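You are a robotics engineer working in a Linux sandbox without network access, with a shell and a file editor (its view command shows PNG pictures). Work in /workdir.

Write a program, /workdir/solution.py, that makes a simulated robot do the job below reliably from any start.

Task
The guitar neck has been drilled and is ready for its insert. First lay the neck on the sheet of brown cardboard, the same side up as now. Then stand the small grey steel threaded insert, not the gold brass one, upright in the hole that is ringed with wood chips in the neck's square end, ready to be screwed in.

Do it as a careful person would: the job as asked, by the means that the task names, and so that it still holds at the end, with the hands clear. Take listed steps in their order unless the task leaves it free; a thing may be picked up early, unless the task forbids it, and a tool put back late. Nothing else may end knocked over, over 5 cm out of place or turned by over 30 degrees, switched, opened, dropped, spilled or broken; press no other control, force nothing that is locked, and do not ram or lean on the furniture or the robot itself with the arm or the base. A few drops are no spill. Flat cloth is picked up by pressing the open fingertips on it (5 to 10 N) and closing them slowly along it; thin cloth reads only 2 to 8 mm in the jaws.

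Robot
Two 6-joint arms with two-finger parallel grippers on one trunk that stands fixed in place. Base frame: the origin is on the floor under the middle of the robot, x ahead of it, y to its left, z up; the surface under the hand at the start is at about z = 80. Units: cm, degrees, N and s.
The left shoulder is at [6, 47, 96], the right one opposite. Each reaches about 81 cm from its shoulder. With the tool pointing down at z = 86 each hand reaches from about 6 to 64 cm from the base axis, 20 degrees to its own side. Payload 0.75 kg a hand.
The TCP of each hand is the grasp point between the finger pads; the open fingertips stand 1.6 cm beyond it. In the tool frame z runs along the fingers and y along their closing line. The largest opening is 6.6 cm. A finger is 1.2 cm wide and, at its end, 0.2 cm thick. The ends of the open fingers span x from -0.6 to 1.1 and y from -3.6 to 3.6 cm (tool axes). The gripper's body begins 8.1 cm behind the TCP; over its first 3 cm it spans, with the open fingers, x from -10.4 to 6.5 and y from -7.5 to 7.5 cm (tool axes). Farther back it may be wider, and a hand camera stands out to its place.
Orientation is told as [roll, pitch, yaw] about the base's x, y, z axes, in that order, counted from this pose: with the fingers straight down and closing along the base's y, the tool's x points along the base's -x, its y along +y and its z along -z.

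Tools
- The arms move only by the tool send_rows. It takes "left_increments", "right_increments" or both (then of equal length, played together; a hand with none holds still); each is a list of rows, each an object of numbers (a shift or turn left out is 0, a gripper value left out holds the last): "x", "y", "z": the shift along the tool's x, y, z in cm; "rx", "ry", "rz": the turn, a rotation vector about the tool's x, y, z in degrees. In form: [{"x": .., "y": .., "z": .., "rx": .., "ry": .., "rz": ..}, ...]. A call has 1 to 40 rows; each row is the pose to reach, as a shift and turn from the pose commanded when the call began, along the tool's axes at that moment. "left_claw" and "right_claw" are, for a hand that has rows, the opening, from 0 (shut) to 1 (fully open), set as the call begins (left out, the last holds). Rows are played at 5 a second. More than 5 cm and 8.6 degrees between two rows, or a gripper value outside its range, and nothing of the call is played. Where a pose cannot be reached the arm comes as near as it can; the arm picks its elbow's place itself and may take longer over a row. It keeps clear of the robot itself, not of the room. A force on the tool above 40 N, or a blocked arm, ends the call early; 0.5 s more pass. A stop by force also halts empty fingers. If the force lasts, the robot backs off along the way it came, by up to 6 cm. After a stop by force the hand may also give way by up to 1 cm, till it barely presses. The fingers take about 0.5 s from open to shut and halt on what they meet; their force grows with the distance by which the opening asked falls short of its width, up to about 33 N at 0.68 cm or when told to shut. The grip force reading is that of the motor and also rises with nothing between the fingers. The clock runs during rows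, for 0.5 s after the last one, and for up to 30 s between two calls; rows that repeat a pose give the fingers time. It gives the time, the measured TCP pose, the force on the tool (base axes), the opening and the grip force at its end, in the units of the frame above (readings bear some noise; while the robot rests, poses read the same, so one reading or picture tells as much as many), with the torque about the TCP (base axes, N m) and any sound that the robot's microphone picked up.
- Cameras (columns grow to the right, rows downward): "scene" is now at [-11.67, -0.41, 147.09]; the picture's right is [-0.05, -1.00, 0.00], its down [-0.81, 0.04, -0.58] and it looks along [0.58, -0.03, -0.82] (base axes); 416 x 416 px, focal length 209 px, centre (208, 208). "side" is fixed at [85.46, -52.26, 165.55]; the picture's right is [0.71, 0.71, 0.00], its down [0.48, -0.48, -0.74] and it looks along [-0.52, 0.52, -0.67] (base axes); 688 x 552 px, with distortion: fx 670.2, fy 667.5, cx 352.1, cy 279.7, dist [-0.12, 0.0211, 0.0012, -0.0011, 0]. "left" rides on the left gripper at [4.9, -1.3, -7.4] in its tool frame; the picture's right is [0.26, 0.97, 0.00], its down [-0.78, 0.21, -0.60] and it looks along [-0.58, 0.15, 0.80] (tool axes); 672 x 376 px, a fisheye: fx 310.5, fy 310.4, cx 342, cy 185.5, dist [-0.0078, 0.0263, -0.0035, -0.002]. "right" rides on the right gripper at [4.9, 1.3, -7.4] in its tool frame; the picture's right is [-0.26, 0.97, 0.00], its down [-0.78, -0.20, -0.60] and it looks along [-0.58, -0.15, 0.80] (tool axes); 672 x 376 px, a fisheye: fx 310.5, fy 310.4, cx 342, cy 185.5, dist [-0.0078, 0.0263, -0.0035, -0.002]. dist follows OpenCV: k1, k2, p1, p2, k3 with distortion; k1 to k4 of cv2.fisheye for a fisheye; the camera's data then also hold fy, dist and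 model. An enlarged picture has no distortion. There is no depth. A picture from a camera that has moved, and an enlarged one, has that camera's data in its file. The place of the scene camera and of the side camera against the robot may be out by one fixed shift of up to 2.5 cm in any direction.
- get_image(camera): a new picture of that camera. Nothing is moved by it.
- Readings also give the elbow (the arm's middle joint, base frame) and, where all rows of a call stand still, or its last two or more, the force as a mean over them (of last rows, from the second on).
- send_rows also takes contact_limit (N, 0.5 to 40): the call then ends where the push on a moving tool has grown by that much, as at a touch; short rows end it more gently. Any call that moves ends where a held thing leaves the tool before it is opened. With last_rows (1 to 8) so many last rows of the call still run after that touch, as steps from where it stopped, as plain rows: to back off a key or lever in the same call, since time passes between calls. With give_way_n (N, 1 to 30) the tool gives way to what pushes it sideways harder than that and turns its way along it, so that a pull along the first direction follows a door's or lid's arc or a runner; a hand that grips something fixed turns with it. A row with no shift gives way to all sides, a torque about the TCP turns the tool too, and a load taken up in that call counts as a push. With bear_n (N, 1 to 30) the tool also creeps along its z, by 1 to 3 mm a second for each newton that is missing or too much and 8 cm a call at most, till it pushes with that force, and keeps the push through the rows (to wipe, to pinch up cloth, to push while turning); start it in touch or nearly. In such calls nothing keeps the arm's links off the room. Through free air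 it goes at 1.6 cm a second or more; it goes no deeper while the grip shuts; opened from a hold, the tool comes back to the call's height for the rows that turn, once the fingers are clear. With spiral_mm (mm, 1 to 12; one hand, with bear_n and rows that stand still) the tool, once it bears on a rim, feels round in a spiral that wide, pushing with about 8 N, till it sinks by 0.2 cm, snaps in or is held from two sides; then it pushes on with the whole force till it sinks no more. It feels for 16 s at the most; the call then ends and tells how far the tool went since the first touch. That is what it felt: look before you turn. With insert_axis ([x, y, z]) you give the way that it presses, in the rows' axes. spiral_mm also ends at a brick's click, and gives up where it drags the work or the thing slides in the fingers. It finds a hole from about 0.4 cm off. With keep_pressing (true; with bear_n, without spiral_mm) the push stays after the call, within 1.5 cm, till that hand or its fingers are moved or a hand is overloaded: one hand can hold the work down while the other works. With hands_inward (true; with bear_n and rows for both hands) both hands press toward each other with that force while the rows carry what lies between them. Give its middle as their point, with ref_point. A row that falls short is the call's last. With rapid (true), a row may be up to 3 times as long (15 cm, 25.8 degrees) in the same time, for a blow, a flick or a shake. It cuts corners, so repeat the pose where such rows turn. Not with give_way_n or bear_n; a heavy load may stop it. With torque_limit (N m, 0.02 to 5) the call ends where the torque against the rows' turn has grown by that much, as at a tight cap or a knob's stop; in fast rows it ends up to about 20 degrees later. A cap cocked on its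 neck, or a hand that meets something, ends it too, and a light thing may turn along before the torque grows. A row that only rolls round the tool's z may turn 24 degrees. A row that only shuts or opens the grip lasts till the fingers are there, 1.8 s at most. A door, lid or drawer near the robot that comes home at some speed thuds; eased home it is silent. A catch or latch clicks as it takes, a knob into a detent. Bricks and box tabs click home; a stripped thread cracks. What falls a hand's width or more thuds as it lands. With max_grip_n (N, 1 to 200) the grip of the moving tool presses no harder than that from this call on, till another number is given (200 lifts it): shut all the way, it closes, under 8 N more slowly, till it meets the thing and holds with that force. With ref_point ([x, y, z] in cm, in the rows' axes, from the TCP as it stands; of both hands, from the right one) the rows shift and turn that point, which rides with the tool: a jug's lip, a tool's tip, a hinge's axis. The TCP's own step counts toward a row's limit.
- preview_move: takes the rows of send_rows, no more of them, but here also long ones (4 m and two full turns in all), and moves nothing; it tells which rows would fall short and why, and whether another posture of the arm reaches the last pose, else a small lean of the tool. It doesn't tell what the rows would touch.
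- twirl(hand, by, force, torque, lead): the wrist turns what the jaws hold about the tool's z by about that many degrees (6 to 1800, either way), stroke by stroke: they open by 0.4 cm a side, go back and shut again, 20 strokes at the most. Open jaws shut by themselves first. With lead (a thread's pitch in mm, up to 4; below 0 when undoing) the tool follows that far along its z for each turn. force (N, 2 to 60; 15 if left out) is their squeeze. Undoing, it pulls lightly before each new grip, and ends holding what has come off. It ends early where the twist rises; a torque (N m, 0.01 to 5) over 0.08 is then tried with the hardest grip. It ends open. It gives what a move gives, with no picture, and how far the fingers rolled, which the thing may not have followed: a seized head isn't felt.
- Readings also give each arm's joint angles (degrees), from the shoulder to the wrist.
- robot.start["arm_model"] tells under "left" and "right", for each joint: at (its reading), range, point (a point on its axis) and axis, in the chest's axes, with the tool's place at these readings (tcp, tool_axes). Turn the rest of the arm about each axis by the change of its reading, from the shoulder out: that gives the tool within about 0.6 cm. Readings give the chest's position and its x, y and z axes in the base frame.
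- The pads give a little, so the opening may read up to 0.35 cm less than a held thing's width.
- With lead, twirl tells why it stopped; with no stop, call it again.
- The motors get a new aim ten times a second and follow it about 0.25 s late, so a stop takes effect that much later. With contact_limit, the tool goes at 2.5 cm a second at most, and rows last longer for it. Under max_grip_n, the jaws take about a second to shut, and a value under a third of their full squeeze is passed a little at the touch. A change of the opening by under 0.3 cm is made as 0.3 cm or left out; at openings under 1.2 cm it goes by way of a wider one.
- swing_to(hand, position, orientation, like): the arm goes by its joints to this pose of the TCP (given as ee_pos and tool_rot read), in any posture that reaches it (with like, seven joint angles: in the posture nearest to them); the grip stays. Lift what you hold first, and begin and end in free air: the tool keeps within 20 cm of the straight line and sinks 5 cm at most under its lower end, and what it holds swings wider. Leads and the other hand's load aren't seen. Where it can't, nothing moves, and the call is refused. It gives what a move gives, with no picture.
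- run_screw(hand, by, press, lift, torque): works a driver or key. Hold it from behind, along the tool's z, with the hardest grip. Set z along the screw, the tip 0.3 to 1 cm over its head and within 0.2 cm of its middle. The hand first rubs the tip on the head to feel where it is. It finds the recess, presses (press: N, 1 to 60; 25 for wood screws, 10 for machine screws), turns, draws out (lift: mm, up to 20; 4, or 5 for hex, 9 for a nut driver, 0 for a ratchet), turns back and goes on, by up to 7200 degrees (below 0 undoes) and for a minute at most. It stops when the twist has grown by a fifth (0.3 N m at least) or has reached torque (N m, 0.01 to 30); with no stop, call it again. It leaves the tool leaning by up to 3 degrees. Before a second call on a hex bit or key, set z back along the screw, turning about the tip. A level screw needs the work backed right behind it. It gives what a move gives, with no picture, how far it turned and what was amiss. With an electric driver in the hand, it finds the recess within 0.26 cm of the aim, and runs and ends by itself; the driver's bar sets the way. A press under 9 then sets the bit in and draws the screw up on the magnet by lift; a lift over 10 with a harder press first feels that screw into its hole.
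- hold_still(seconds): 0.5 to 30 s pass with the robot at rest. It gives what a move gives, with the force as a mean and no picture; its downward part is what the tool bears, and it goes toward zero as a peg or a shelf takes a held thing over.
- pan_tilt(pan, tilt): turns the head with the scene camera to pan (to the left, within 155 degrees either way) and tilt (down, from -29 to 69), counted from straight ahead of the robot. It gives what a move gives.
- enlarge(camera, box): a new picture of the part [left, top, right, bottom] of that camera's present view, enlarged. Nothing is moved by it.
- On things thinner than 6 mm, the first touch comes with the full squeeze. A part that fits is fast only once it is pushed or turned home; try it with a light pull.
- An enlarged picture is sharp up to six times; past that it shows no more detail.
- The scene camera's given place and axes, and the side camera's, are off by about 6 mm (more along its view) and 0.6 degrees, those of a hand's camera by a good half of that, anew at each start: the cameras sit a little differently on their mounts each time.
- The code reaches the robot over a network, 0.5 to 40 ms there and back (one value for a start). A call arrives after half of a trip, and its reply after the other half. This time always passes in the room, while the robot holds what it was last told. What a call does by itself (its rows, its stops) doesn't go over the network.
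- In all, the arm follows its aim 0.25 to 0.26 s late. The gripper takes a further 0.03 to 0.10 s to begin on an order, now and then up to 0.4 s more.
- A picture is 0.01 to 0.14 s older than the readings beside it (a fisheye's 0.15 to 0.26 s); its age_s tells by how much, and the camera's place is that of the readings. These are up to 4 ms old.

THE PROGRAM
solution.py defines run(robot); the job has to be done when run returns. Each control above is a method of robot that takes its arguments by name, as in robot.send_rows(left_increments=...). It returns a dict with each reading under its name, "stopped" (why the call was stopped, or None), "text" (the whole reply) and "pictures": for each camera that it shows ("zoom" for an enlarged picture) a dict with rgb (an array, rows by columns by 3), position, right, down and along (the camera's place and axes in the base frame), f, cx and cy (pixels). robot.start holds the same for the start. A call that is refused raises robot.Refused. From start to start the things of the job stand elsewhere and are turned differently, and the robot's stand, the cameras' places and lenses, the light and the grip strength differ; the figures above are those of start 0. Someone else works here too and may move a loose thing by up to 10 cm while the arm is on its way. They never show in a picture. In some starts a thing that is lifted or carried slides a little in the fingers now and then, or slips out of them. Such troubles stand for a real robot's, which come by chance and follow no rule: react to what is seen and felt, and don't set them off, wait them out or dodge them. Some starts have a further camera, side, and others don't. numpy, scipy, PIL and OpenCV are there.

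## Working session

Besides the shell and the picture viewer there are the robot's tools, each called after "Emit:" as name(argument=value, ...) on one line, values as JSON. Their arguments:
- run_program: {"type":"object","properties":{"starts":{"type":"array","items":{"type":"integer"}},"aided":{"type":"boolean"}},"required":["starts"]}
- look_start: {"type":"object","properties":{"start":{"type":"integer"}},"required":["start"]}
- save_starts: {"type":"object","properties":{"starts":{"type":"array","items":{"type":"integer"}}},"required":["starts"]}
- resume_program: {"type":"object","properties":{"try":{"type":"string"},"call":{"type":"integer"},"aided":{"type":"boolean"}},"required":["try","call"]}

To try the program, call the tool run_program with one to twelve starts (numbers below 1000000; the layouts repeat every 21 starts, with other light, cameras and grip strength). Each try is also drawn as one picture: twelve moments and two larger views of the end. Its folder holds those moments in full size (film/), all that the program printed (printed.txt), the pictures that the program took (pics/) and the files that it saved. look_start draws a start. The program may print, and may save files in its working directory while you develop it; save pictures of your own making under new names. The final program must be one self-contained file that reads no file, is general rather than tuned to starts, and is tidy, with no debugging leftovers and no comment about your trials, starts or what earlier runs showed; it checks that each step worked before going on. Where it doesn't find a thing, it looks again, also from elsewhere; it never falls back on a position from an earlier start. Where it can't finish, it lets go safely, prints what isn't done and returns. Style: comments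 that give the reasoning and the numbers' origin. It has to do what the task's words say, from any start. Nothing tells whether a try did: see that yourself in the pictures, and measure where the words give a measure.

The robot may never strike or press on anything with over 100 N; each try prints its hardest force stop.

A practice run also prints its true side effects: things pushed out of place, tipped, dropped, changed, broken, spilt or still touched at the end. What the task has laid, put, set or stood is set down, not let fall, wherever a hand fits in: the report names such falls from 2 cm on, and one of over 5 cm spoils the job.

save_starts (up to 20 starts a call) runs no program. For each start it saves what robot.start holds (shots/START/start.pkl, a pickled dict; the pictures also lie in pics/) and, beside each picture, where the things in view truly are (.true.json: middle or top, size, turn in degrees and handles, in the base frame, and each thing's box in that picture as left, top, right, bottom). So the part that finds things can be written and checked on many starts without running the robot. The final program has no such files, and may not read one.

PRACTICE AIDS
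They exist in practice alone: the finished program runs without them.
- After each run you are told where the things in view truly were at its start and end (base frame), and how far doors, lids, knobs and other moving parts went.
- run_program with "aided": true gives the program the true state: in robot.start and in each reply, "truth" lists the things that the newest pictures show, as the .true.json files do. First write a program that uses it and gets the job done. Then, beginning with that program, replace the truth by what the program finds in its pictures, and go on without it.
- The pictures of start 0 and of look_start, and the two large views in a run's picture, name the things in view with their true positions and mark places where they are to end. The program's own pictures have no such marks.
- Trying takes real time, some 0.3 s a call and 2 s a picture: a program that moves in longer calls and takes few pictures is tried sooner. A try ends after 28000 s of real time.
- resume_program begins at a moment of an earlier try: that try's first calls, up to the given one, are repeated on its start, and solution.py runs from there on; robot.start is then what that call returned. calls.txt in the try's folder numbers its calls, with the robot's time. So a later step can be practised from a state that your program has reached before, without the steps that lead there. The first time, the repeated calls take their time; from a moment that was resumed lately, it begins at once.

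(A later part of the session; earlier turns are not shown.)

```bash
cd /workdir; cat src/10_geo.py src/20_map.py
```

```text
"""Lay the guitar neck on the cardboard, then stand the steel insert in its hole.

The head camera maps the bench from above. Each hand matches its own pictures to that
map, which takes out what the motor readings and the camera mounts are off by. Both hands
carry the neck; one hand then takes the insert and steers it into the hole by sight.
Units are cm, degrees and N, in the base frame unless a comment says otherwise.
"""
import contextlib
import copy
import itertools

import cv2
import numpy as np
from scipy.optimize import least_squares, minimize
from scipy.spatial.transform import Rotation

# The work, as measured on top-down pictures of it.
BENCH_Z = 80.0
SHEET_Z = 80.4
SHEET_SIZE = np.array([78.0, 34.6])     # the width is taken at the ends of its bowed edge
NECK_HEIGHT = 2.7
FINGERBOARD = 0.6                       # the height of the dark stripe at the foot of its sides
# Along the neck, distances count from the hole toward the head: (distance, half width).
NECK_OUTLINE = np.array([[-5.6, 2.8], [7, 2.65], [41.3, 2.2], [43, 2.3], [45.3, 3.7],
                         [57, 2.9], [58.5, 1.0]])
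NECK_MIDDLE = NECK_OUTLINE[[0, -1], 0].mean()
NECK_RIM = np.vstack([NECK_OUTLINE, NECK_OUTLINE * [1, -1]])
TUNERS = np.array([[d, side * w] for d, w in ((46.55, 2.15), (50.55, 1.97), (54.55, 1.8))
                   for side in (-1, 1)])
INSERT_RADIUS, INSERT_HEIGHT = 0.6, 1.3
SOCKET_FLATS = 0.6                      # the hexagon in the insert's top, across its flats
HOLE_RADIUS = 0.527

UP = np.array([0.0, 0.0, 1.0])
DOWN = np.diag([-1.0, 1.0, -1.0])       # the tool's axes at orientation [0, 0, 0]


class Trouble(Exception):
    """A step did not work. The caller looks again and has another go."""


# ---------------------------------------------------------------- geometry

def turn(vector):
    return Rotation.from_rotvec(vector, degrees=True).as_matrix()


def rotvec(matrix):
    return Rotation.from_matrix(matrix).as_rotvec(degrees=True)


def nearest_rotation(matrix):
    u, _, vt = np.linalg.svd(matrix)
    return u @ vt


def norm(vector):
    return np.linalg.norm(vector, axis=-1)


def unit(vector):
    vector = np.asarray(vector, float)
    return vector / norm(vector)[..., None]


def heading(vector):
    return np.degrees(np.arctan2(vector[1], vector[0]))


def at_height(xy, z):
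    xy = np.asarray(xy, float)[..., :2]
    return np.concatenate([xy, np.broadcast_to(z, xy.shape[:-1])[..., None]], -1)


def leaning(azimuth, lean):
    """Tool axes with the fingers leaning toward an azimuth and closing level."""
    return turn(azimuth * UP) @ turn([0, -lean, 0]) @ DOWN


class Frame:
    """Where a flat-lying thing is: an origin and the heading of its long axis."""

    def __init__(self, origin, yaw):
        self.origin, self.yaw = np.array(origin[:2], float), float(yaw)
        self.axes = turn(yaw * UP)[:2, :2]

    def world(self, local):
        return self.origin + np.asarray(local, float) @ self.axes.T

    def local(self, points):
        return (np.asarray(points, float)[..., :2] - self.origin) @ self.axes


def inside_sheet(sheet, points):
    """How far points lie inside the sheet's edge (below 0: outside)."""
    return (SHEET_SIZE / 2 - np.abs(sheet.local(points))).min(-1)


def outside_neck(neck, points):
    """How far points lie from the neck's outline (below 0: on the neck)."""
    along, across = np.moveaxis(neck.local(points), -1, 0)
    beyond = np.maximum(NECK_OUTLINE[0, 0] - along, along - NECK_OUTLINE[-1, 0])
    return np.maximum(np.abs(across) - np.interp(along, *NECK_OUTLINE.T), beyond)


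def surface_z(sheet, points):
    return np.where(inside_sheet(sheet, points) > 0, SHEET_Z, BENCH_Z)


class View:
    """A picture with its camera: pinhole, or fisheye for a hand's whole picture."""

    def __init__(self, picture):
        self.rgb = picture["rgb"]
        self.pos = np.array(picture["position"], float)
        self.axes = nearest_rotation(np.array([picture[k] for k in ("right", "down", "along")]).T)
        self.focal = np.array([picture["f"], picture.get("fy", picture["f"])])
        self.centre = np.array([picture["cx"], picture["cy"]])
        self.fisheye = picture["dist"] if picture.get("model") == "fisheye" else None

    def move(self, pivot, shift, rotation):
        self.pos = pivot + shift + rotation @ (self.pos - pivot)
        self.axes = rotation @ self.axes

    def moved(self, pivot, shift, rotation):
        other = copy.copy(self)
        other.move(pivot, shift, rotation)
        return other

    def stretch(self, angle):
        return 1 + sum(k * angle ** (2 * i + 2) for i, k in enumerate(self.fisheye))

    def project(self, points):
        q = (np.asarray(points, float) - self.pos) @ self.axes
        if self.fisheye is None:
            return q[..., :2] / np.maximum(q[..., 2:], 1e-3) * self.focal + self.centre
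        radius = norm(q[..., :2])[..., None] + 1e-9
        angle = np.minimum(np.arctan2(radius, q[..., 2:]), 1.5)   # the lens model folds back later
        return q[..., :2] / radius * angle * self.stretch(angle) * self.focal + self.centre

    def ray(self, pixels):
        xy = (np.asarray(pixels, float) - self.centre) / self.focal
        radius = norm(xy)[..., None] + 1e-9
        angle = np.arctan(radius)
        if self.fisheye is not None:
            for _ in range(8):
                angle = radius / self.stretch(angle)
        return np.concatenate([xy / radius * np.sin(angle), np.cos(angle)], -1) @ self.axes.T

    def on_level(self, pixels, z):
        ray = self.ray(pixels)
        return self.pos + ray * (z - self.pos[2]) / ray[..., 2:]

    def relevel(self, point, z):
        """The place at height z that this camera sees in line with the point."""
        return self.on_level(self.project(point), z)

    def sample(self, points):
        """The colours at a grid of points, and how many pixels each lies inside the border."""
        uv = self.project(points).astype(np.float32)
        inset = np.minimum(uv, np.array(self.rgb.shape[1::-1]) - 1 - uv).min(-1)
        colours = cv2.remap(self.rgb, uv[..., 0], uv[..., 1], cv2.INTER_LINEAR,
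                            borderMode=cv2.BORDER_REPLICATE)
        return colours.astype(np.float32), inset


def grid(low, high, step):
    """The xy of a top-down picture whose rows run along x and columns along y."""
    lines = [np.arange(*limits) for limits in zip(low, high, np.broadcast_to(step, 2))]
    return np.stack(np.meshgrid(*lines, indexing="ij"), -1)


def blur(image, sigma):
    return cv2.GaussianBlur(image.astype(np.float32), (0, 0), sigma)


def disc(radius):
    return cv2.getStructuringElement(cv2.MORPH_ELLIPSE, (2 * radius + 1,) * 2)


def brightness(rgb):
    """In logarithms, so that contrasts read the same in any light or shadow."""
    return np.log(rgb[..., :2].mean(-1).astype(np.float32) + 8)


def ratio(rgb, a, b):
    return np.log((rgb[..., a] + np.float32(8)) / (rgb[..., b] + np.float32(8)))


def peak(image):
    return np.unravel_index(np.argmax(image), image.shape)


def peaks(image, spacing, floor):
    """Local maxima over a floor, the highest first."""
    top = cv2.dilate(image, np.ones((spacing, spacing), np.uint8))
    return sorted(map(tuple, np.argwhere((image == top) & (image > floor))), key=lambda i: -image[i])


# ---------------------------------------------------------------- the head camera's map

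class Survey:
    """Enlarged head pictures of the bench, and what is found in them."""

    LOW, HIGH = (10, -76), (92, 82)     # the part of the bench that the arms can work on

    def __init__(self, views):
        self.views, self.eye = views, views[0].pos.copy()
        self.sheet = self.neck = self.steel = self.brass = None

    def colours(self, points):
        total, weights = 0, 0
        for view in self.views:
            colours, inset = view.sample(points)
            weight = np.clip(inset / 20, 0, 1).astype(np.float32)
            total, weights = total + colours * weight[..., None], weights + weight
        return total / np.maximum(weights, 1e-6)[..., None], weights > 0

    def lower_camera(self, by):
        self.eye[2] -= by
        for view in self.views:
            view.pos = self.eye.copy()

    def relevel(self, xy, z, new_z):
        eye = self.eye
        return eye[:2] + (xy - eye[:2]) * (eye[2] - new_z) / (eye[2] - z)

    def find_sheet(self):
        """The rectangle of the sheet's size that is more like card inside than outside.

        Card is yellower than the bench, and its flutes run across the bench's grain.
        """
        step, best = 0.2, (0, None)
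        rgb, seen = self.colours(at_height(grid(self.LOW, self.HIGH, step / 2), SHEET_Z))
        slope_x, slope_y = (blur(np.abs(g), 3) for g in np.gradient(blur(brightness(rgb), 1.2)))
        card = blur(ratio(rgb, 1, 2), 2) + 0.1 * (slope_y - slope_x) / (slope_y + slope_x + 1e-5)
        layers = np.dstack([card, seen & (blur(ratio(rgb, 0, 2), 2) > 0.3)])[::2, ::2]
        size = layers.shape[1::-1]
        half_x, half_y = np.round(SHEET_SIZE[::-1] / 2 / step).astype(int)
        for yaw in np.arange(-25, 25.1, 0.5):
            warp = cv2.getRotationMatrix2D((size[0] / 2, size[1] / 2), yaw, 1)
            image, valid = cv2.split(cv2.warpAffine(layers.astype(np.float32), warp, size))
            score = 0
            for axis, half, box in ((0, half_x, (2 * half_y, 5)), (1, half_y, (5, 2 * half_x))):
                rise = np.roll(image, -4, axis) - np.roll(image, 4, axis)
                rise *= np.minimum(np.roll(valid, -4, axis), np.roll(valid, 4, axis)) > 0.99
                edge = cv2.blur(np.clip(rise / 0.15, -1, 1), box, borderType=cv2.BORDER_CONSTANT)
                score = score + (np.roll(edge, half, axis) - np.roll(edge, -half, axis)) / 4
            row, col = peak(score)
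            if score[row, col] > best[0]:
                pixel = cv2.invertAffineTransform(warp) @ [col, row, 1]
                best = (score[row, col], Frame(self.LOW + step * pixel[::-1], 90 - yaw))
        if best[0] < 0.45:                  # 1 would be a full step along all four sides
            raise Trouble("the cardboard sheet is not to be seen")
        self.sheet = best[1]

    def find_neck(self, ground):
        """A pale bar from the hole to six dark tuner holes. Returns how much too long it looks."""
        step, top = 0.1, ground + NECK_HEIGHT
        xy = grid(self.LOW, self.HIGH, step)
        rgb, seen = self.colours(at_height(xy, top))
        rgb[~seen] = np.median(rgb[seen], 0)
        light, red, yellow = brightness(rgb), ratio(rgb, 0, 1), blur(ratio(rgb, 1, 2), 4)
        dots = blur(light, 7) - blur(light, 2.5)            # tuned to holes 1 cm wide
        chips = blur(red, 12) - blur(red, 40)               # tuned to a patch 5 cm wide
        hollow = dots - blur(red, 3)                        # dark, but not red like shaded chips

        def value(image, points):
            index = np.round((points - xy[0, 0]) / step).astype(int)
            index = np.clip(index, 0, np.array(image.shape[:2]) - 1)
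            return image[index[..., 0], index[..., 1]]

        def middle(point):
            """The centre of darkness of the hole near a point."""
            for reach in (0.7, 0.6, 0.6):
                near = point + grid((-1, -1), (1.01, 1.01), step)
                weight = np.maximum(value(dots, near) - 0.1, 1e-6) * (norm(near - point) < reach)
                point = (value(xy, near) * weight[..., None]).sum((0, 1)) / weight.sum()
            return point

        def pale_wood(neck):
            """The shaft is 0.1 to 0.3 less yellow than the bench or card beside it, but not grey."""
            lines = neck.world(grid((6, -6), (40, 6.1), (2, 6)))
            paler = value(yellow, lines[:, ::2]).max(1) - value(yellow, lines[:, 1])
            return min(np.median(paler), np.median(value(red, lines[:, 1]))) > 0.05

        # The camera's height may be 3 cm out, and the dark spot among the chips 2 cm.
        yaws, scales = np.arange(0, 360, 0.2), np.arange(0.94, 1.06, 0.004)
        pattern = np.array([Frame((0, 0), yaw).world(TUNERS) for yaw in yaws])
        pattern, tuners = pattern[:, None] * scales[:, None, None], dots * (chips < 0.04)

        def fit(hole):
            """Tuner holes rate about 0.9 and grain 0.3; two of the six may be hidden."""
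            score = np.sort(value(tuners, hole + pattern), -1)[..., 2]
            at = peak(score)
            return score[at] * pale_wood(Frame(hole, yaws[at[0]])), hole, hole + pattern[at]

        # The hole is the dark spot among the chips or, where they have fallen off, a bare one.
        nearby = grid((-1.2, -1.2), (1.21, 1.21), step)
        ringed = [xy[patch] + nearby[peak(value(hollow, xy[patch] + nearby))]
                  for patch in peaks(chips, 51, 0.04)[:12]]
        bare = [xy[spot] for spot in peaks(dots * (blur(red, 15) > 0.05), 15, 0.2)[:100]]
        for holes in (ringed, bare):
            score, hole, six = max(map(fit, holes), key=lambda found: found[0], default=(0, None, None))
            if score > 0.55:
                break
        else:
            raise Trouble("the neck is not to be seen")
        shown = value(dots, six) > 0.6 * score
        found = np.array([middle(p) for p in [hole, *six[shown]]]) @ [1, 1j]
        model = np.vstack([[0, 0], TUNERS[shown]]) @ [1, 1j]
        gain = np.polyfit(model, found, 1)[0]
        # Chips or the insert may hide the hole, so the neck is placed by its tuner holes, and
        # turned about them till the edge of its dark fingerboard fits.
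        pivot, own = (np.array([c.real, c.imag]) for c in (found[1:].mean(), model[1:].mean()))
        necks = [Frame(pivot - Frame((0, 0), yaw).world(own), yaw)
                 for yaw in np.angle(gain, deg=True) + np.arange(-3, 3, 0.04)]
        along = np.arange(-4.5, 20, 0.2)
        side = np.sign(necks[0].local(self.eye)[1]) * np.interp(along, *NECK_OUTLINE.T)
        edges = np.array([neck.world(np.c_[along, side]) for neck in necks])
        under, over = (brightness(self.colours(at_height(edges, ground + FINGERBOARD + z))[0])
                       for z in (-0.15, 0.15))
        self.neck = necks[np.argmax((over - under).mean(1))]
        return abs(gain)

    def find_inserts(self):
        """Where the steel insert's foot may be and where the brass one's, the likeliest first.

        Colours count against the card's, which takes out the light's cast.
        """
        step = 0.1
        xy = grid(self.LOW, self.HIGH, step)
        rgb, seen = self.colours(at_height(xy, SHEET_Z + INSERT_HEIGHT / 2))
        card = seen & (inside_sheet(self.sheet, xy) > 1) & bare_ground(rgb)
        if not card.any():
            return [], []
        light, red, yellow = (layer - np.median(layer[card]) for layer in (
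            blur(brightness(rgb), 1.5), blur(ratio(rgb, 0, 1), 1.5), blur(ratio(rgb, 1, 2), 1.5)))
        # Black fingers and tools are grey too, at their edges most of all.
        black = cv2.morphologyEx((light < -1.5).astype(np.uint8), cv2.MORPH_OPEN, disc(10))
        usable = seen & (light > -1.5) & (cv2.dilate(black, disc(8)) == 0)

        def feet(likeness):
            *_, boxes, middles = cv2.connectedComponentsWithStats((usable & (likeness > 0.55)).astype(np.uint8))
            spots = []
            for box, middle in zip(boxes[1:], middles[1:]):
                area, length = box[4] * step ** 2, box[2:4].max() * step
                foot = self.foot_of(self.LOW + step * middle[::-1])
                margin = min(inside_sheet(self.sheet, foot), 0)     # off the sheet lies other metal
                tuner_hole = norm(self.neck.local(foot) - TUNERS).min() < 1.2
                # Seen at a slant, a whole insert covers about 2 cm2; the neck may hide most of it.
                if (0.3 if margin == 0 else 1.1) < area < 3.5 and length < 3 and margin > -12 and not tuner_hole:
                    spots.append((min(area, 1.5) + 0.3 * margin, *foot))
            return [np.array(spot[1:]) for spot in sorted(spots, reverse=True)]

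        # Steel is 0.15 less red and 0.45 less yellow than card; the pale neck is only the latter.
        # Brass is 0.3 more yellow than card; so are chips, but they are far redder as well.
        return feet(np.minimum(-red / 0.15, -yellow / 0.45)), feet(np.minimum(yellow / 0.3, (0.2 - red) / 0.15))

    def foot_of(self, middle):
        """Where an insert stands whose middle was seen as if it stood on the sheet."""
        level = SHEET_Z + INSERT_HEIGHT / 2
        on_neck = self.relevel(middle, level, level + NECK_HEIGHT)
        if outside_neck(self.neck, on_neck) < -0.6:
            return at_height(on_neck, SHEET_Z + NECK_HEIGHT)
        ground = surface_z(self.sheet, middle)
        return at_height(self.relevel(middle, level, ground + INSERT_HEIGHT / 2), ground)
```

```bash
cd /workdir; cat src/30_reg.py src/35_tips.py
```

```text
# ---------------------------------------------------------------- a hand's picture on the map

def bare_ground(rgb):
    """Wood or card, as against the black arms, the grey floor and coloured tools."""
    red = rgb[..., 0]
    lit = red > 0.4 * np.percentile(red, 90)
    return lit & (red > 1.25 * rgb[..., 2]) & (red > 0.96 * rgb[..., 1])


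def pattern(rgb, mask, sigma):
    """The grain of one size in brightness and in hue, evened out in contrast; 0 off the mask."""
    mask = cv2.erode(mask.astype(np.uint8), np.ones((3, 3), np.uint8)).astype(np.float32)

    def smooth(image, width):
        return blur(image * mask, width) / (blur(mask, width) + 1e-4)

    layers = []
    for image in (brightness(rgb), ratio(rgb, 1, 2)):
        grain = smooth(image, sigma) - smooth(image, 3.5 * sigma)
        layers.append(grain * mask / np.sqrt(smooth(grain ** 2, 6 * sigma) + 0.008 ** 2))
    return np.dstack(layers), mask > 0


class Patch:
    """The part of the map that a hand's camera sees, at one coarseness."""

    def __init__(self, survey, view, step, margin):
        height = view.pos[2] - BENCH_Z
        reach = 2.2 * height                    # farther out the view is too flat to match
        xy = grid(view.pos[:2] - reach - margin, view.pos[:2] + reach + margin, 1.0)
        rows, cols = np.nonzero((view.sample(at_height(xy, BENCH_Z))[1] > 0)
                                & (norm(xy - view.pos[:2]) < reach))
        xy = grid(xy[rows.min(), cols.min()] - margin, xy[rows.max(), cols.max()] + margin, step)
        self.step, self.reach = step, reach
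        self.points = at_height(xy, surface_z(survey.sheet, xy))
        rgb, seen = survey.colours(self.points)
        # Standing things look different from the two cameras, and hide what is behind them.
        flat = np.minimum(outside_neck(survey.neck, xy), outside_neck(
            survey.neck, survey.relevel(xy, BENCH_Z, BENCH_Z + NECK_HEIGHT))) > 0.5
        self.flat = flat & seen
        self.map, self.mask = pattern(rgb, self.flat & bare_ground(rgb), 1.0)

    def seen_by(self, view):
        rgb, inset = view.sample(self.points)
        near = norm(self.points[..., :2] - view.pos[:2]) < self.reach
        usable = near & (inset > 2)
        ground = np.zeros_like(usable)
        ground[usable] = bare_ground(rgb[usable])
        return rgb, ground

    def refine(self, view, rounds):
        """Gauss-Newton on the camera's six freedoms. Returns the view and the correlation."""
        score = 0.0
        for _ in range(rounds):
            rgb, ground = self.seen_by(view)
            image, mask = pattern(rgb, ground & self.flat, 1.0)
            mask = cv2.erode((mask & self.mask).astype(np.uint8), np.ones((3, 3), np.uint8)) > 0
            if mask.sum() * self.step ** 2 < 40:
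                return view, 0.0
            slope = np.stack(np.gradient((image + self.map) / 2, self.step, axis=(0, 1)), -1)[mask]
            a, b = image[mask], self.map[mask]
            score = (a * b).sum() / np.sqrt((a * a).sum() * (b * b).sum())
            # A ray's end that sinks by dz also slides along the ground by dz * (x, y) / z.
            arm = (self.points[mask] - view.pos)[:, None]
            sink = -(slope * arm[..., :2]).sum(-1, keepdims=True) / arm[..., 2:]
            by_shift = np.concatenate([slope, sink], -1)
            jacobian = np.concatenate([by_shift, np.radians(np.cross(arm, by_shift))], -1)
            weight = 1 / (1 + (a - b) ** 2)
            jacobian, weighted = jacobian.reshape(-1, 6), (jacobian * weight[..., None]).reshape(-1, 6)
            change = np.linalg.solve(weighted.T @ jacobian + np.eye(6), weighted.T @ (a - b).ravel())
            change *= 1.6                       # noise in the slopes makes the plain step short
            view = view.moved(view.pos, change[:3], turn(change[3:]))
            if np.abs(change).max() < 0.1 * self.step:
                break
        return view, score


def match_to_map(survey, view, pivot, tilts, margin):
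    """Where the camera truly is on the map: tries turns about the pivot and shifts, then refines."""
    coarse, pad = Patch(survey, view, 0.35, margin + 2), int(margin / 0.35)
    guesses = []
    for tilt in itertools.product(tilts, repeat=3):
        tried = view.moved(pivot, 0, turn(tilt))
        image, mask = pattern(*coarse.seen_by(tried), 1.0)
        fit = cv2.matchTemplate(coarse.map, image[pad:-pad, pad:-pad], cv2.TM_CCORR)
        shift = at_height((np.array(peak(fit)) - pad) * coarse.step, 0.0)
        guesses.append((fit.max() / np.sqrt(mask.sum() + 1), tried.moved(pivot, shift, np.eye(3))))
    guesses.sort(key=lambda guess: -guess[0])
    results = [coarse.refine(guess, 12) for _, guess in guesses[:6]]
    view, score = max(results, key=lambda result: result[1])
    for step in (0.18, 0.09):
        if score > 0.2:
            view, score = Patch(survey, view, step, 1).refine(view, 10)
    return view, score


# ---------------------------------------------------------------- outlines in a hand's picture

class Edges:
    """Rates how well outlines in space lie on the dark-to-light steps of a picture."""

    def __init__(self, view, image, sigma, contrast):
        rows, cols = np.gradient(blur(image, sigma))
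        self.view, self.slope = view, np.dstack([cols, rows]) * np.float32(2.5 * sigma / contrast)

    def steps(self, outlines):
        """For each piece of lines that run anticlockwise round something dark: -1 to 1."""
        uv = self.view.project(outlines)
        middle = ((uv[..., 1:, :] + uv[..., :-1, :]) / 2).astype(np.float32)
        along = unit(np.diff(uv, axis=-2))
        flat = middle.reshape(-1, *middle.shape[-2:])
        slope = cv2.remap(self.slope, flat, None, cv2.INTER_LINEAR).reshape(middle.shape)
        return np.tanh(slope[..., 1] * along[..., 0] - slope[..., 0] * along[..., 1])

    def rate(self, outlines):
        return self.steps(outlines).mean(-1)


def divided(corners, pieces):
    """A line through corners with so many pieces to each side."""
    at = np.linspace(0, len(corners) - 1, (len(corners) - 1) * pieces + 1)
    return np.stack([np.interp(at, range(len(corners)), c) for c in np.transpose(corners)], -1)


def ring(radius, sides, start=0.0):
    angles = np.radians(start + np.linspace(0, 360, sides + 1))
    return radius * np.stack([np.cos(angles), np.sin(angles), 0 * angles], -1)


def climb(rate, start, scales):
    """The nearest best fit, and its rating."""
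    simplex = np.vstack([np.zeros(len(start)), np.eye(len(start))])
    fit = minimize(lambda x: -rate(start + x * scales), simplex[0], method="Nelder-Mead",
                   options=dict(initial_simplex=simplex, xatol=0.02, fatol=1e-4))
    return start + fit.x * scales, -fit.fun


def sight_axes(view, point):
    """Across, across, and along the line of sight to a point, as rows."""
    along = unit(point - view.pos)
    across = unit(np.cross(view.axes[:, 1], along))
    return np.array([across, np.cross(along, across), along])


def likely_shifts(edges, point, outline, reach):
    """The few shifts across the line of sight that lay an outline round a point best on edges."""
    shifts = grid((-reach, -reach), (reach, reach), 0.025) @ sight_axes(edges.view, point)[:2]
    ratings = np.array([edges.rate(point + row[:, None] + outline) for row in shifts], np.float32)
    return [shifts[index] for index in peaks(ratings, 9, -1)[:4]]


def tipping(axis):
    """The shortest turn that takes the vertical to this axis."""
    pivot = np.cross(UP, axis)
    return turn(pivot * np.degrees(np.arctan2(norm(pivot), axis[2])) / (norm(pivot) + 1e-9))


def find_socket(view, guess, reach, axis=UP):
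    """The insert's top, by its dark hexagon: centre, axis, and how well it fits.

    The hexagon's known size gives its distance, and its foreshortening gives the tilt.
    """
    sight, image, tipped = sight_axes(view, guess), brightness(view.rgb), tipping(axis)
    scale = view.focal[0] / norm(guess - view.pos)          # pixels to the cm
    scale *= max(-sight[2] @ axis, 0.2) ** 0.5              # a slanting view needs finer edges
    rough, fine = Edges(view, image, 0.035 * scale, 0.3), Edges(view, image, 1.2, 0.4)
    middling = Edges(view, image, 0.014 * scale, 0.4)
    hexagon = divided(ring(SOCKET_FLATS / np.sqrt(3), 6), 10)
    fits = []

    def axes(x):
        return tipped @ turn([x[4], x[5], 0]) @ turn(x[3] * UP)

    def outline(x):
        return guess + x[:3] @ sight + hexagon @ axes(x).T

    for shift in likely_shifts(rough, guess, ring(0.53 * SOCKET_FLATS, 18) @ tipped.T, reach):
        tries = [np.r_[sight @ shift, angle, 0, 0] for angle in range(0, 60, 6)]
        x, scales = max(tries, key=lambda x: rough.rate(outline(x))), np.array([0.02, 0.02, 0.4, 4, 3, 3])
        for edges in (rough, middling, fine):
            x, rating = climb(lambda x: edges.rate(outline(x)), x, scales)
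            scales = scales / 2
        fits.append((rating * (abs(x[2]) < 1.5 + reach), x))
    rating, x = max(fits, key=lambda fit: fit[0])
    return guess + x[:3] @ sight, axes(x) @ UP, rating


def find_hole(view, guess, reach):
    """The middle of the hole's mouth, and what part of its rim shows between the chips.

    The rim's known size gives its distance; the less of it shows, the more the guess's
    height counts.
    """
    scale = view.focal[0] / norm(guess - view.pos)          # pixels to the cm
    # Only bare wood is bright in blue, not chips.
    rough = Edges(view, np.log(view.rgb[..., 2] + np.float32(25)), 0.03 * scale, 0.4)
    spokes, radii = ring(1, 120)[1:, None], HOLE_RADIUS + np.arange(-0.2, 0.2, 0.002)[:, None]

    def fit(middle):
        # In red against blue, wood reads about 0.5 and chips 0.9 more; warm light raises both.
        chips = view.sample(middle + spokes * (radii + HOLE_RADIUS))[0]
        too_red = max(0.75, np.median(ratio(chips, 0, 2)) - 0.5)
        for width in (0.04, 0.015, 0.008):
            points = middle + spokes * radii
            rgb = cv2.GaussianBlur(view.sample(points)[0], (25, 1), 4)
            light, red = brightness(rgb), ratio(rgb, 0, 2)
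            rise = np.gradient(rgb[..., 2], axis=1) * (np.abs(radii[:, 0] - HOLE_RADIUS) < 3 * width)
            spoke, at = np.arange(len(spokes)), rise.argmax(1).clip(20, len(radii) - 21)
            inner, outer = (spoke, at - 20), (spoke, at + 20)
            # On the true rim bare wood meets the shaded wall, or the dark depth of the hole.
            contrast = light[outer] - light[inner]
            clean = (red[outer] < too_red) & (contrast > np.where(red[inner] < too_red, 0.3, 1.2))
            if clean.sum() < 12:
                return 0, middle
            pixels = view.project(points[spoke, at][clean])

            def misses(x):
                return norm(view.on_level(pixels, x[2]) - x) - HOLE_RADIUS

            # The guess's height is good to about 0.25.
            middle = least_squares(lambda x: np.r_[misses(x) / width, (x[2] - guess[2]) / 0.25],
                                   middle, loss="cauchy").x
        return np.sum(np.abs(misses(middle)) < 0.015) / len(spokes), middle

    shifts = likely_shifts(rough, guess, ring(HOLE_RADIUS, 36), reach)
    shown, middle = max((fit(view.relevel(guess + shift, guess[2])) for shift in shifts), key=lambda f: f[0])
    return middle, shown
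```

```bash
cd /workdir; cat src/40_arm.py
```

```text
# ---------------------------------------------------------------- the arms

TIP = np.array([0.4, 0.0, 1.7])         # middle of the fingertips' end, in tool axes
# One fingertip's outline as its camera sees it, with y counted from the pad's face.
TIP_OUTLINE = np.array([[-0.32, 0, 0.7], [-0.1, 0, 1.7], [0.92, 0, 1.7], [0.95, 0.11, 1.7], [1.29, 0.81, 0]])
FULL_OPENING = 6.6
WRIST_TO_TCP = 20.0
# Shoulder to wrist is 60.6 at full stretch; past about 58 the joints' friction reads as a crash.
EASY_SPAN, MAX_SPAN = 54.0, 58.0
JOINTS = [0, 1, 3, 4, 5, 6]             # of the seven readings; the third is a dummy


class Hand:
    """One arm, moved in the map's frame by the place of its fingertips and the tool's axes."""

    def __init__(self, rig, name, side):
        self.rig, self.name, self.side = rig, name, side
        start = rig.robot.start
        model, chest = start["arm_model"][name], np.array(start["chest position"])
        self.zero = np.array(model["at"])[JOINTS]
        self.pivots = np.array(model["point"])[JOINTS] + chest
        self.spindles = unit(np.array(model["axis"])[JOINTS])
        self.home = np.array(model["tcp"]) + chest, nearest_rotation(np.array(model["tool_axes"]).T)
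        self.shoulder = self.pivots[1]
        self.first = self.reading()
        self.aim = self.first                       # the pose that the robot was last told
        self.shut = False                           # whether the fingers may be holding something
        self.way = np.ones(6)                       # the way each joint last turned
        # From readings to the map: a turn about the TCP, and a shift. And the camera's seat.
        self.twist, self.offset, self.seat = np.eye(3), np.zeros(3), None

    # -- readings

    def read(self, key):
        return self.rig.reply[f"{self.name}_{key}"]

    def reading(self):
        rotation = Rotation.from_euler("xyz", self.read("tool_rot"), degrees=True)
        return np.array(self.read("ee_pos")), rotation.as_matrix() @ DOWN

    def pose(self):
        tcp, axes = self.reading()
        axes = self.twist @ axes
        return tcp + self.offset + axes @ TIP, axes

    def tip(self):
        return self.pose()[0]

    def as_read(self, tip, axes):
        return tip - axes @ TIP - self.offset, self.twist.T @ axes

    def joints(self):
        return self.inverse(*self.reading(), np.array(self.read("joint angles"))[JOINTS])

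    # -- kinematics

    def forward(self, angles):
        """The TCP, the tool's axes and the Jacobian at these joint angles."""
        rotation, shift, spindles, pivots = np.eye(3), np.zeros(3), [], []
        for spindle, pivot, angle in zip(self.spindles, self.pivots, angles - self.zero):
            spindles.append(rotation @ spindle)
            pivots.append(rotation @ pivot + shift)
            own = turn(spindle * angle)
            shift, rotation = shift + rotation @ (pivot - own @ pivot), rotation @ own
        tcp = rotation @ self.home[0] + shift
        jacobian = np.hstack([np.radians(np.cross(spindles, tcp - pivots)), spindles]).T
        return tcp, rotation @ self.home[1], jacobian

    def inverse(self, tcp, axes, angles):
        for _ in range(60):
            now, now_axes, jacobian = self.forward(angles)
            miss = np.r_[tcp - now, rotvec(axes @ now_axes.T)]
            if np.abs(miss).max() < 1e-3:
                break
            step = np.linalg.solve(jacobian.T @ jacobian + 1e-5 * np.eye(6), jacobian.T @ miss)
            angles = angles + step * min(1, 15 / np.abs(step).max())
        return angles

    def wrist(self, tip, axes):
        return tip - axes @ (TIP + [0, 0, WRIST_TO_TCP]) - self.offset

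    def span(self, tip, axes):
        return norm(self.wrist(tip, axes) - self.shoulder)

    def lag(self, angles):
        """How far each joint rests from its command, from the readings after slow moves.

        Friction holds a joint back whichever way it went, and the arm's weight adds to
        that where shoulder and elbow have been lifting.
        """
        tcp, axes, _ = self.forward(angles)
        lever = norm((tcp - WRIST_TO_TCP * axes[:, 2] - self.shoulder)[:2])
        rising = np.array([-0.17, 0.018 * lever - 0.65, -0.02, -0.14, -0.18, -0.1])
        falling = np.array([0.13, 0.049 * lever + 0.26, 0.87, 0.12, 0.29, 0.12])
        return (rising + falling + self.way * (rising - falling)) / 2

    def aims_for(self, path):
        """The poses to command so that the soft arm follows a path of (tip, axes)."""
        angles = self.joints()
        stuck, aims = angles, []
        for tip, axes in path:
            angles = self.inverse(*self.as_read(tip, axes), angles)
            # Smaller turns than these aren't worth reversing a joint through its friction.
            turning = np.abs(angles - stuck) > [0.03, 0.08, 0.12, 0.08, 0.08, 0.1]
            self.way = np.where(turning, np.sign(angles - stuck), self.way)
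            stuck = np.where(turning, angles, stuck)
            aims.append(self.forward(angles - self.lag(angles))[:2])
        return aims

    # -- moves

    def move(self, tip, axes=None, step=2.5):
        self.rig.move({self: (tip, self.axes if axes is None else axes)}, step)

    def grip(self, opening, force=200):
        self.rig.grip({self: opening}, force)

    def rise(self, height):
        """Straight up, and back along the fingers as far as a stretched arm needs."""
        tip, axes = self.pose()
        if tip[2] < height - 0.5:
            tip = at_height(tip, height)
            spare = min(MAX_SPAN - 0.5 - self.span(tip, axes), 0)
            self.move(tip + spare * unit(at_height(tip - self.shoulder, 0.0)), axes, step=1.5)

    def park(self):
        """Up and to the side, out of the head camera's view of the work, and never with a load."""
        if self.shut:
            self.rig.release({self: FULL_OPENING})
        self.rise(BENCH_Z + 14)
        place = np.array([27.0, 48.0 * self.side, 110.0])
        if norm(self.aim[0] - place) > 0.01:
            before = self.joints()
            reply = self.rig.call("swing_to", hand=self.name, position=place.tolist(), orientation=[0, 0, 0])
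            self.aim, self.axes, self.way = (place, DOWN), DOWN, np.sign(self.joints() - before)
            self.rig.check(reply, [self])

    # -- the hand's camera

    def corrected(self, picture, taken_at=None):
        """A picture's camera on the map; for one taken at another reading, as it is now."""
        view, (tcp, axes) = View(picture), self.reading()
        if taken_at is not None:
            view.move(taken_at[0], tcp - taken_at[0], axes @ taken_at[1].T)
        view.pos += axes @ self.seat
        return view.moved(tcp, self.offset, self.twist)

    def true_up(self, seen, known, twist):
        """Correct the hand's pose by a landmark, which was seen at one place but is at another."""
        tcp = self.reading()[0] + self.offset
        self.twist = twist @ self.twist
        self.offset = self.offset + known - tcp - twist @ (seen - tcp)

    def look(self):
        self.rig.call("hold_still", seconds=0.5)    # a fisheye picture is up to 0.26 s old
        return self.rig.picture(self.name)

    def find_seat(self, picture):
        """Shift the camera in the tool's frame till it sees both fingertips where they are."""
        view, (tcp, axes) = View(picture), self.reading()
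        edges = Edges(view, brightness(view.rgb), 1.0, 0.8)
        outline = divided(TIP_OUTLINE + [0, self.read("opening") / 2, 0], 8)
        fingers = np.array([outline[::-1], outline * [1, -1, 1]])

        def rate(seats):
            return edges.rate(tcp + (fingers - seats[..., None, None, :]) @ axes.T).min(-1)

        # A mount is off by some 0.3 cm; 1 cm covers it.
        layers = [at_height(grid((-1, -1), (1, 1), 0.04).reshape(-1, 2), z) for z in np.arange(-1.2, 1.21, 0.1)]
        seat = max((seats[np.argmax(rate(seats))] for seats in layers), key=rate)
        seat, rating = climb(rate, seat, np.array([0.02, 0.02, 0.05]))
        log(self.name, 'seat', seat, round(float(rating), 2))
        if rating < 0.42:
            raise Trouble(f"the {self.name} camera does not show its fingertips clearly")
        self.seat = seat

    def locate(self, survey, picture=None, wide=False):
        """Match a picture to the map and correct the hand's pose by it. Returns the view."""
        view = self.corrected(picture or self.look())
        tcp = self.reading()[0] + self.offset
        # At first the hand may be 6 degrees out and the map 3 cm; later only what posture adds.
        tilts, margin = ((-5, -2.5, 0, 2.5, 5), 5.5) if wide else ((-2, 0, 2), 2.0)
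        true, score = match_to_map(survey, view, tcp, tilts, margin)
        twist = true.axes @ view.axes.T
        shift = true.pos - tcp - twist @ (view.pos - tcp)
        log(self.name, 'locate', round(float(score), 2), rotvec(twist), shift)
        if score < 0.3 or norm(shift) > margin + 1 or norm(rotvec(twist)) > 2.5 * max(tilts) + 1:
            raise Trouble(f"the {self.name} hand's picture does not match the map")
        self.twist, self.offset = twist @ self.twist, self.offset + shift
        return true


def between(a, b, part):
    """The pose that lies this part of the way from pose a to pose b."""
    return a[0] + part * (b[0] - a[0]), turn(part * rotvec(b[1] @ a[1].T)) @ a[1]


def steps_between(a, b, length, angle):
    return int(max(norm(b[0] - a[0]) / length, norm(rotvec(b[1] @ a[1].T)) / angle)) + 1


class Rig:
    """The robot: its latest readings, its two hands and its head camera."""

    def __init__(self, robot):
        self.robot, self.reply = robot, robot.start
        self.left, self.right = self.hands = Hand(self, "left", 1), Hand(self, "right", -1)
        self.gazes = [(0, 50), (12, 48), (-12, 52)]  # the head's pan and tilt, in the order to try
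        self.head_drop = None                       # how much lower the head is than it reads

    def call(self, control, **arguments):
        try:
            reply = getattr(self.robot, control)(**arguments)
        except self.robot.Refused as refusal:
            raise Trouble(f"{control} was refused: {refusal}") from None
        if "left_ee_pos" in reply:
            self.reply = reply
        return reply

    def picture(self, camera):
        return keep(self, camera, self.call("get_image", camera=camera)["pictures"][camera])

    def enlarge(self, camera, view, point, radius):
        """A close picture of what lies within a radius of a point."""
        size = np.array(view.rgb.shape[1::-1])
        half = min(int(radius * view.focal[0] / norm(point - view.pos)), size.min() // 2 - 1)
        middle = np.clip(np.round(view.project(point)), half, size - half)
        box = [int(edge) for edge in np.r_[middle - half, middle + half]]
        return keep(self, camera + '_zoom', self.call("enlarge", camera=camera, box=box)["pictures"]["zoom"])

    def follow(self, paths):
        """Play paths of equal length, one for each moving hand."""
        aims = {hand: [hand.aim] + hand.aims_for(path) for hand, path in paths.items()}
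        poses = {hand: [] for hand in paths}
        for legs in zip(*[zip(line, line[1:]) for line in aims.values()]):
            count = max(steps_between(*leg, 4.8, 8.3) for leg in legs)      # a row's limits
            for hand, leg in zip(paths, legs):
                poses[hand] += [between(*leg, (i + 1) / count) for i in range(count)]
        for hand, path in paths.items():
            hand.axes = path[-1][1]
        while any(poses.values()):
            self.play({hand: line[:39] + line[:39][-1:] for hand, line in poses.items()})
            poses = {hand: line[39:] for hand, line in poses.items()}
        for hand, path in paths.items():
            log('  ', hand.name, 'at', hand.tip(), 'miss', hand.tip() - path[-1][0], rotvec(hand.pose()[1] @ hand.axes.T), 'F', hand.read('wrist_force'), hand.read('opening'))

    def play(self, poses, **options):
        for hand, line in poses.items():
            tcp, axes = hand.aim
            rows = [np.r_[(p - tcp) @ axes, rotvec(axes.T @ a)].tolist() for p, a in line]
            options[f"{hand.name}_increments"] = [dict(zip(("x", "y", "z", "rx", "ry", "rz"), row))
                                                  for row in rows]
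        reply = self.call("send_rows", **options)
        for hand, line in poses.items():
            hand.aim = line[-1]
        self.check(reply, poses)

    def check(self, reply, hands):
        if reply["stopped"]:
            log('STOP', reply["stopped"], [(h.name, h.tip(), h.read('opening')) for h in hands])
            for hand in hands:
                # After a stop the motors only bear the arm's weight, where it has got to.
                hand.way, angles = np.zeros(6), hand.joints()
                hand.aim, hand.axes = hand.forward(angles - hand.lag(angles))[:2], hand.pose()[1]
            raise Trouble(f"a move was cut short: {reply['stopped']}")

    def move(self, goals, step=2.5):
        """Straight lines from where the hands are, at so many cm a row."""
        legs = {hand: (hand.pose(), (np.array(tip, float), axes)) for hand, (tip, axes) in goals.items()}
        count = max(steps_between(*leg, step, 5) for leg in legs.values())
        self.follow({hand: [between(*leg, (i + 1) / count) for i in range(count)]
                     for hand, leg in legs.items()})

    def relax(self, hands):
        """Stop pressing, so that the hands neither sag nor drag when they let go."""
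        for hand in hands:
            hand.way = np.zeros(6)
        self.follow({hand: [hand.pose()] for hand in hands})

    def grip(self, openings, force=200):
        claws = {f"{hand.name}_claw": opening / FULL_OPENING for hand, opening in openings.items()}
        for hand, opening in openings.items():
            hand.shut |= opening == 0
        self.play({hand: [hand.aim] * 8 for hand in openings}, max_grip_n=force, **claws)
        for hand, opening in openings.items():
            hand.shut = opening == 0
        log('grip', [(hand.name, hand.read('opening'), hand.read('grasp_force'), hand.tip()) for hand in openings])

    def release(self, openings):
        """Open for certain: a stop would leave the fingers halfway."""
        with contextlib.suppress(Trouble):
            self.relax(openings)
        for _ in range(3):
            with contextlib.suppress(Trouble):
                return self.grip(openings)
        raise Trouble("the fingers would not open")

    def head_view(self, picture):
        view = View(picture)
        view.pos[2] -= self.head_drop or 0
        return view

    def survey(self):
        """Clear the hands away and map the bench, turning the head till it sees the work."""
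        for hand in self.hands:
            hand.park()
        for _ in self.gazes[1:]:
            with contextlib.suppress(Trouble):
                return self.map_bench(*self.gazes[0])
            self.look_elsewhere()
        return self.map_bench(*self.gazes[0])

    def look_elsewhere(self):
        self.gazes.append(self.gazes.pop(0))

    def map_bench(self, pan, tilt):
        self.call("pan_tilt", pan=pan, tilt=tilt)
        self.call("hold_still", seconds=0.5)
        whole = self.head_view(self.picture("scene"))
        # Tiles 40 cm across have all the detail that the camera gives. A turned head sees one more.
        tiles = [(31, y) for y in (-58, -29, 0, 29, 58)] + [(61, y) for y in (-33, 2, 37)]
        tiles += [(26, 72 * np.sign(pan))] if pan else []
        survey = Survey([self.head_view(self.enlarge("scene", whole, at_height(tile, BENCH_Z), 20))
                         for tile in tiles])
        scale = survey.find_neck(BENCH_Z)
        if self.head_drop is None:
            # The neck's known length tells how high the camera really is.
            self.head_drop = (survey.eye[2] - BENCH_Z - NECK_HEIGHT) * (1 - 1 / scale)
            survey.lower_camera(self.head_drop)
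        survey.find_sheet()
        survey.find_neck(surface_z(survey.sheet, survey.neck.world([NECK_MIDDLE, 0])))
        survey.steel, survey.brass = (next(iter(feet), None) for feet in survey.find_inserts())
        log('survey neck', survey.neck.origin, survey.neck.yaw, 'sheet', survey.sheet.origin, survey.sheet.yaw, 'steel', survey.steel, survey.brass, scale)
        return survey
```

```bash
cd /workdir; cat src/50_neck.py src/70_main.py src/dbg.py dev/m3.py
```

```text
# ---------------------------------------------------------------- step 1: the neck

# The hands hold the square heel behind the hole, and the shaft just short of the nut.
HEEL_GRIP, HEAD_GRIP = -3.0, 38.5
LEANS = np.arange(10, 39, 2)            # leaning more, the camera's mount would touch the head


def neck_holds(rig, neck):
    """For each hand: where along the neck it grips, and which way it leans (to the middle)."""
    heel, head = rig.hands if neck.axes[1, 0] < 0 else rig.hands[::-1]
    return {heel: (HEEL_GRIP, 0), head: (HEAD_GRIP, 180)}


def hold_pose(neck, hold, lean, z):
    return at_height(neck.world([hold[0], 0]), z), leaning(neck.yaw + hold[1], lean)


def plan_carry(rig, survey):
    """The best place for the neck on the sheet, and the lean of each hand for the carry."""
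    sheet, neck, holds = survey.sheet, survey.neck, neck_holds(rig, survey.neck)
    square = neck.yaw + (sheet.yaw - neck.yaw + 90) % 180 - 90
    middles = sheet.world(grid((-7, -14), (7.1, 14.1), (0.5)).reshape(-1, 2))
    best = (np.inf, None, None)

    def over(value, limit):
        return np.maximum(value - limit, 0)

    for skew in np.arange(-12, 12.1, 2):
        # The frame at the origin stands for all places; the others' points shift instead.
        turned = Frame((0, 0), square + skew)
        holes = middles - turned.world([NECK_MIDDLE, 0])
        margin = inside_sheet(sheet, holes[:, None] + turned.world(NECK_RIM)).min(-1)
        cost = 2 * over(2, margin) + 0.05 * norm(middles - sheet.origin) + 0.03 * abs(skew)
        cost[margin < 0.5] = np.inf
        for insert, room in ((survey.steel, 3.2), (survey.brass, 2.6)):    # fingers go round the steel
            if insert is not None:
                gap = outside_neck(turned, insert[:2] - holes)
                cost += 3 * over(room, gap) + 100 * (gap < 1.8)
        leans = {}
        for hand, hold in holds.items():
            costs = []
            for lean in LEANS:
                tip, axes = hold_pose(turned, hold, lean, SHEET_Z + 3)
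                tips = tip + at_height(holes, 0.0)
                span = np.maximum(hand.span(tips, axes), hand.span(*hold_pose(neck, hold, lean, BENCH_Z + 7)))
                # Only the room over the sheet is seen to be free; tools stand beyond its ends.
                outboard = np.abs(sheet.local(hand.wrist(tips, axes))[:, 0])
                costs.append(0.3 * over(span, EASY_SPAN) ** 2 + 20 * over(span, MAX_SPAN) + 0.03 * lean
                             + (0.7 * over(outboard, 25) if hand.side < 0 else 0))
            cost += np.min(costs, 0)
            leans[hand] = LEANS[np.argmin(costs, 0)]
            if hold[0] == HEEL_GRIP:                # this hand will also have to reach the hole
                cost += over(norm(holes - hand.shoulder[:2]), 62)
        i = np.argmin(cost)
        if cost[i] < best[0]:
            best = (cost[i], Frame(holes[i], turned.yaw), {hand: leans[hand][i] for hand in holds})
    if best[0] > 90:
        raise Trouble("there is no free place on the sheet that both hands reach")
    log('plan', best[0], best[1].origin, best[1].yaw, list(best[2].values()))
    return best[1:]


def calibrate(hand, survey):
    """Over the near corner of the sheet: a light ground for the fingertips, edges for the map."""
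    hand.grip(FULL_OPENING)
    for outward, inside, height in ((20, 2, 14), (15, 4, 17), (18, -1, 11)):
        spots = survey.sheet.world([[outward * hand.side, way * (SHEET_SIZE[1] / 2 - inside)] for way in (-1, 1)])
        spot = spots[np.argmin(spots[:, 0])]
        toward = heading(spot - hand.shoulder[:2])
        try:
            hand.move(at_height(spot, SHEET_Z + height), leaning(toward, 0), step=4)
            picture = hand.look()
            hand.find_seat(picture)
            hand.locate(survey, picture, wide=True)
            return
        except Trouble as trouble:
            log(trouble)
            hand.seat = None
    raise Trouble(f"the {hand.name} hand can't find itself on the map")


def check_chips(hand, survey):
    """Someone may have moved the neck since the map was made: are the chips still there?"""
    step = 0.15
    points = at_height(survey.neck.origin + grid((-6, -6), (6, 6), step), BENCH_Z + NECK_HEIGHT)

    def chips(rgb):
        red = ratio(rgb, 0, 1)
        return blur(np.clip(red - np.median(red), 0, 0.4), 1.5 / step)

    mapped, seen = chips(survey.colours(points)[0]), chips(hand.corrected(hand.look()).sample(points)[0])
    log('chips', points[peak(mapped)], mapped.max(), points[peak(seen)], seen.max())
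    # A whole heap rates over 0.2. Without one, only the fingers can tell that the neck is there.
    if mapped.max() > 0.12 and (seen.max() < 0.06 or norm(points[peak(seen)] - points[peak(mapped)]) > 1.2):
        raise Trouble("the neck is no longer where it was seen")


def lay_neck(rig, survey):
    """Carry the neck with a hand near each end: its length would twist it out of one."""
    neck, holds = survey.neck, neck_holds(rig, survey.neck)
    place, leans = plan_carry(rig, survey)
    heel_hand = min(holds, key=holds.get)
    # The 1 cm wide tips grip low, where the sides are steep: their lower corner is 0.5 over the
    # bench. The lift clears the inserts by 1.5 and no more, so a slip has little to fall.
    low = {hand: 0.5 + 0.5 * np.sin(np.radians(leans[hand])) for hand in holds}
    lift = SHEET_Z - BENCH_Z + INSERT_HEIGHT + 1.5

    def poses(frame, height):
        return {hand: hold_pose(frame, hold, leans[hand], BENCH_Z + low[hand] + height)
                for hand, hold in holds.items()}

    def holding():
        return [hand for hand, (along, _) in holds.items()
                if abs(hand.read("opening") - 2 * np.interp(along, *NECK_OUTLINE.T)) < 0.6]

    def check_hold():
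        if len(holding()) < 2:
            raise Trouble("a hand has no proper hold of the neck")

    rig.grip(dict.fromkeys(holds, FULL_OPENING))
    rig.move(poses(neck, 9.4), step=4)
    for hand in holds:
        hand.locate(survey)
    rig.move(poses(neck, 3.8), step=1.2)
    check_chips(heel_hand, survey)
    rig.move(poses(neck, 0), step=0.5)
    if any(hand.tip()[2] > BENCH_Z + low[hand] + 0.7 for hand in holds):
        raise Trouble("a finger came down on the neck")
    # Going down, the joints' friction reads as 5 to 10 N. More is a fingertip on the bench.
    grounded = [hand for hand in holds if hand.read("wrist_force")[2] > 12]
    if grounded:
        for hand in grounded:
            hand.offset[2] -= 0.3
        rig.move(poses(neck, 0))
    try:
        rig.grip(dict.fromkeys(holds, 0))
        # Mostly sideways first and then ahead, since tools stand beside the sheet. After each
        # stage, what the load has made an arm sag is added to its height.
        sag = dict.fromkeys(holds, 0.2)
        for ahead, aside in ((0, 0), (0.05, 0.2), (0.12, 0.55), (0.25, 0.87), (0.6, 1), (1, 1)):
            check_hold()
            frame = Frame(neck.origin + (ahead, aside) * (place.origin - neck.origin),
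                          neck.yaw + ahead * (place.yaw - neck.yaw))
            goals = poses(frame, lift)
            rig.move({hand: (tip + sag[hand] * UP, axes) for hand, (tip, axes) in goals.items()},
                     step=1.2 if ahead else 0.5)
            for hand in holds:
                sag[hand] += 0.6 * (goals[hand][0] - hand.tip())[2]
        check_hold()
        rig.move(poses(place, SHEET_Z - BENCH_Z - 0.3), step=0.3)
    except Trouble:
        # A hand that has lost the neck is now above it: only one that still holds it goes down.
        landings = {hand: (at_height(hand.tip(), surface_z(survey.sheet, hand.tip()) + low[hand]), hand.axes)
                    for hand in holding()}
        if landings:
            rig.move(landings, step=0.3)
        raise
    finally:
        rig.release(dict.fromkeys(holds, FULL_OPENING))
        rig.move({hand: (at_height(hand.tip(), BENCH_Z + 5), hand.axes) for hand in holds}, step=0.7)


# ---------------------------------------------------------------- the job

ROUNDS = 14                             # an untroubled job takes three or four


def run(robot):
    """Look, do the first step that isn't done yet, and look again."""
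    rig = Rig(robot)
    laid = seated = False
    steel = brass = None
    for round_ in range(ROUNDS):
        try:
            survey = rig.survey()
            tell(rig, 'survey')
            laid = inside_sheet(survey.sheet, survey.neck.world(NECK_RIM)).min() > 0
            # The hand has seen the insert seated; the head only has to find it nowhere else.
            if seated and survey.steel is not None:
                seated = norm(survey.steel[:2] - survey.neck.origin) < 1.2
            if laid and seated or round_ == ROUNDS - 1:
                break
            for hand in rig.hands:
                if hand.seat is None:
                    calibrate(hand, survey)
            # A neck that has slipped may hide the inserts; it must still be laid clear of them.
            steel = steel if survey.steel is None else survey.steel
            survey.brass = brass = brass if survey.brass is None else survey.brass
            if not laid:
                survey.steel = steel
                lay_neck(rig, survey)
                continue
            if survey.steel is None:
                survey.steel = search_by_hand(rig, survey)
            seated = move_insert(rig, survey)
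        except Trouble as trouble:
            print(f"Looking again: {trouble}.")
            log('TROUBLE', trouble); tell(rig, 'trouble')
            rig.look_elsewhere()
    log('DONE' if laid and seated else 'FAILED')
    if not laid:
        print("Not done: the neck does not lie on the cardboard.")
    if not seated:
        print("Not done: the steel insert does not stand in the hole.")


import pickle
np.set_printoptions(precision=2, suppress=True, linewidth=200)
LOG = []
OUT = open('log.txt', 'w')
def log(*a): print(*a, file=OUT, flush=True)
DUMP = []
def dump(*a): DUMP.append([vars(x).copy() if isinstance(x, View) else x for x in a])
def keep(rig, tag, picture):
    LOG.append(dict(tag=tag, pic=picture, r={k: v for k, v in rig.reply.items() if k not in ('pictures', 'text')},
                    cal={h.name: (h.twist.copy(), h.offset.copy(), h.seat) for h in rig.hands}))
    return picture
def save(): pickle.dump(LOG, open('log.pkl', 'wb'))
def tell(rig, tag):
    if 'truth' in rig.robot.start:
        T = {}
        for c in (['scene'] if tag in ('survey', 'end', 'trouble') else []) + [h.name for h in rig.hands if h.read('opening') < 4]:
            T.update({t['name']: t for t in rig.robot.get_image(camera=c)['truth']})
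        log('TRUTH', tag, [(t['name'].split()[0], t.get('centre', t.get('top')), t.get('yaw'), t.get('tilt')) for t in T.values() if t['name'].split()[0] in ('guitar', 'steel', 'brass', 'neck')])
def save():
    pickle.dump(LOG, open('log.pkl', 'wb')); pickle.dump(DUMP, open('dump.pkl', 'wb'))

real_run = run
def run(robot):
    try: real_run(robot)
    except Exception:
        import traceback; log('Error', traceback.format_exc()[-700:].replace('\n', ' | '))
    finally: save()
```

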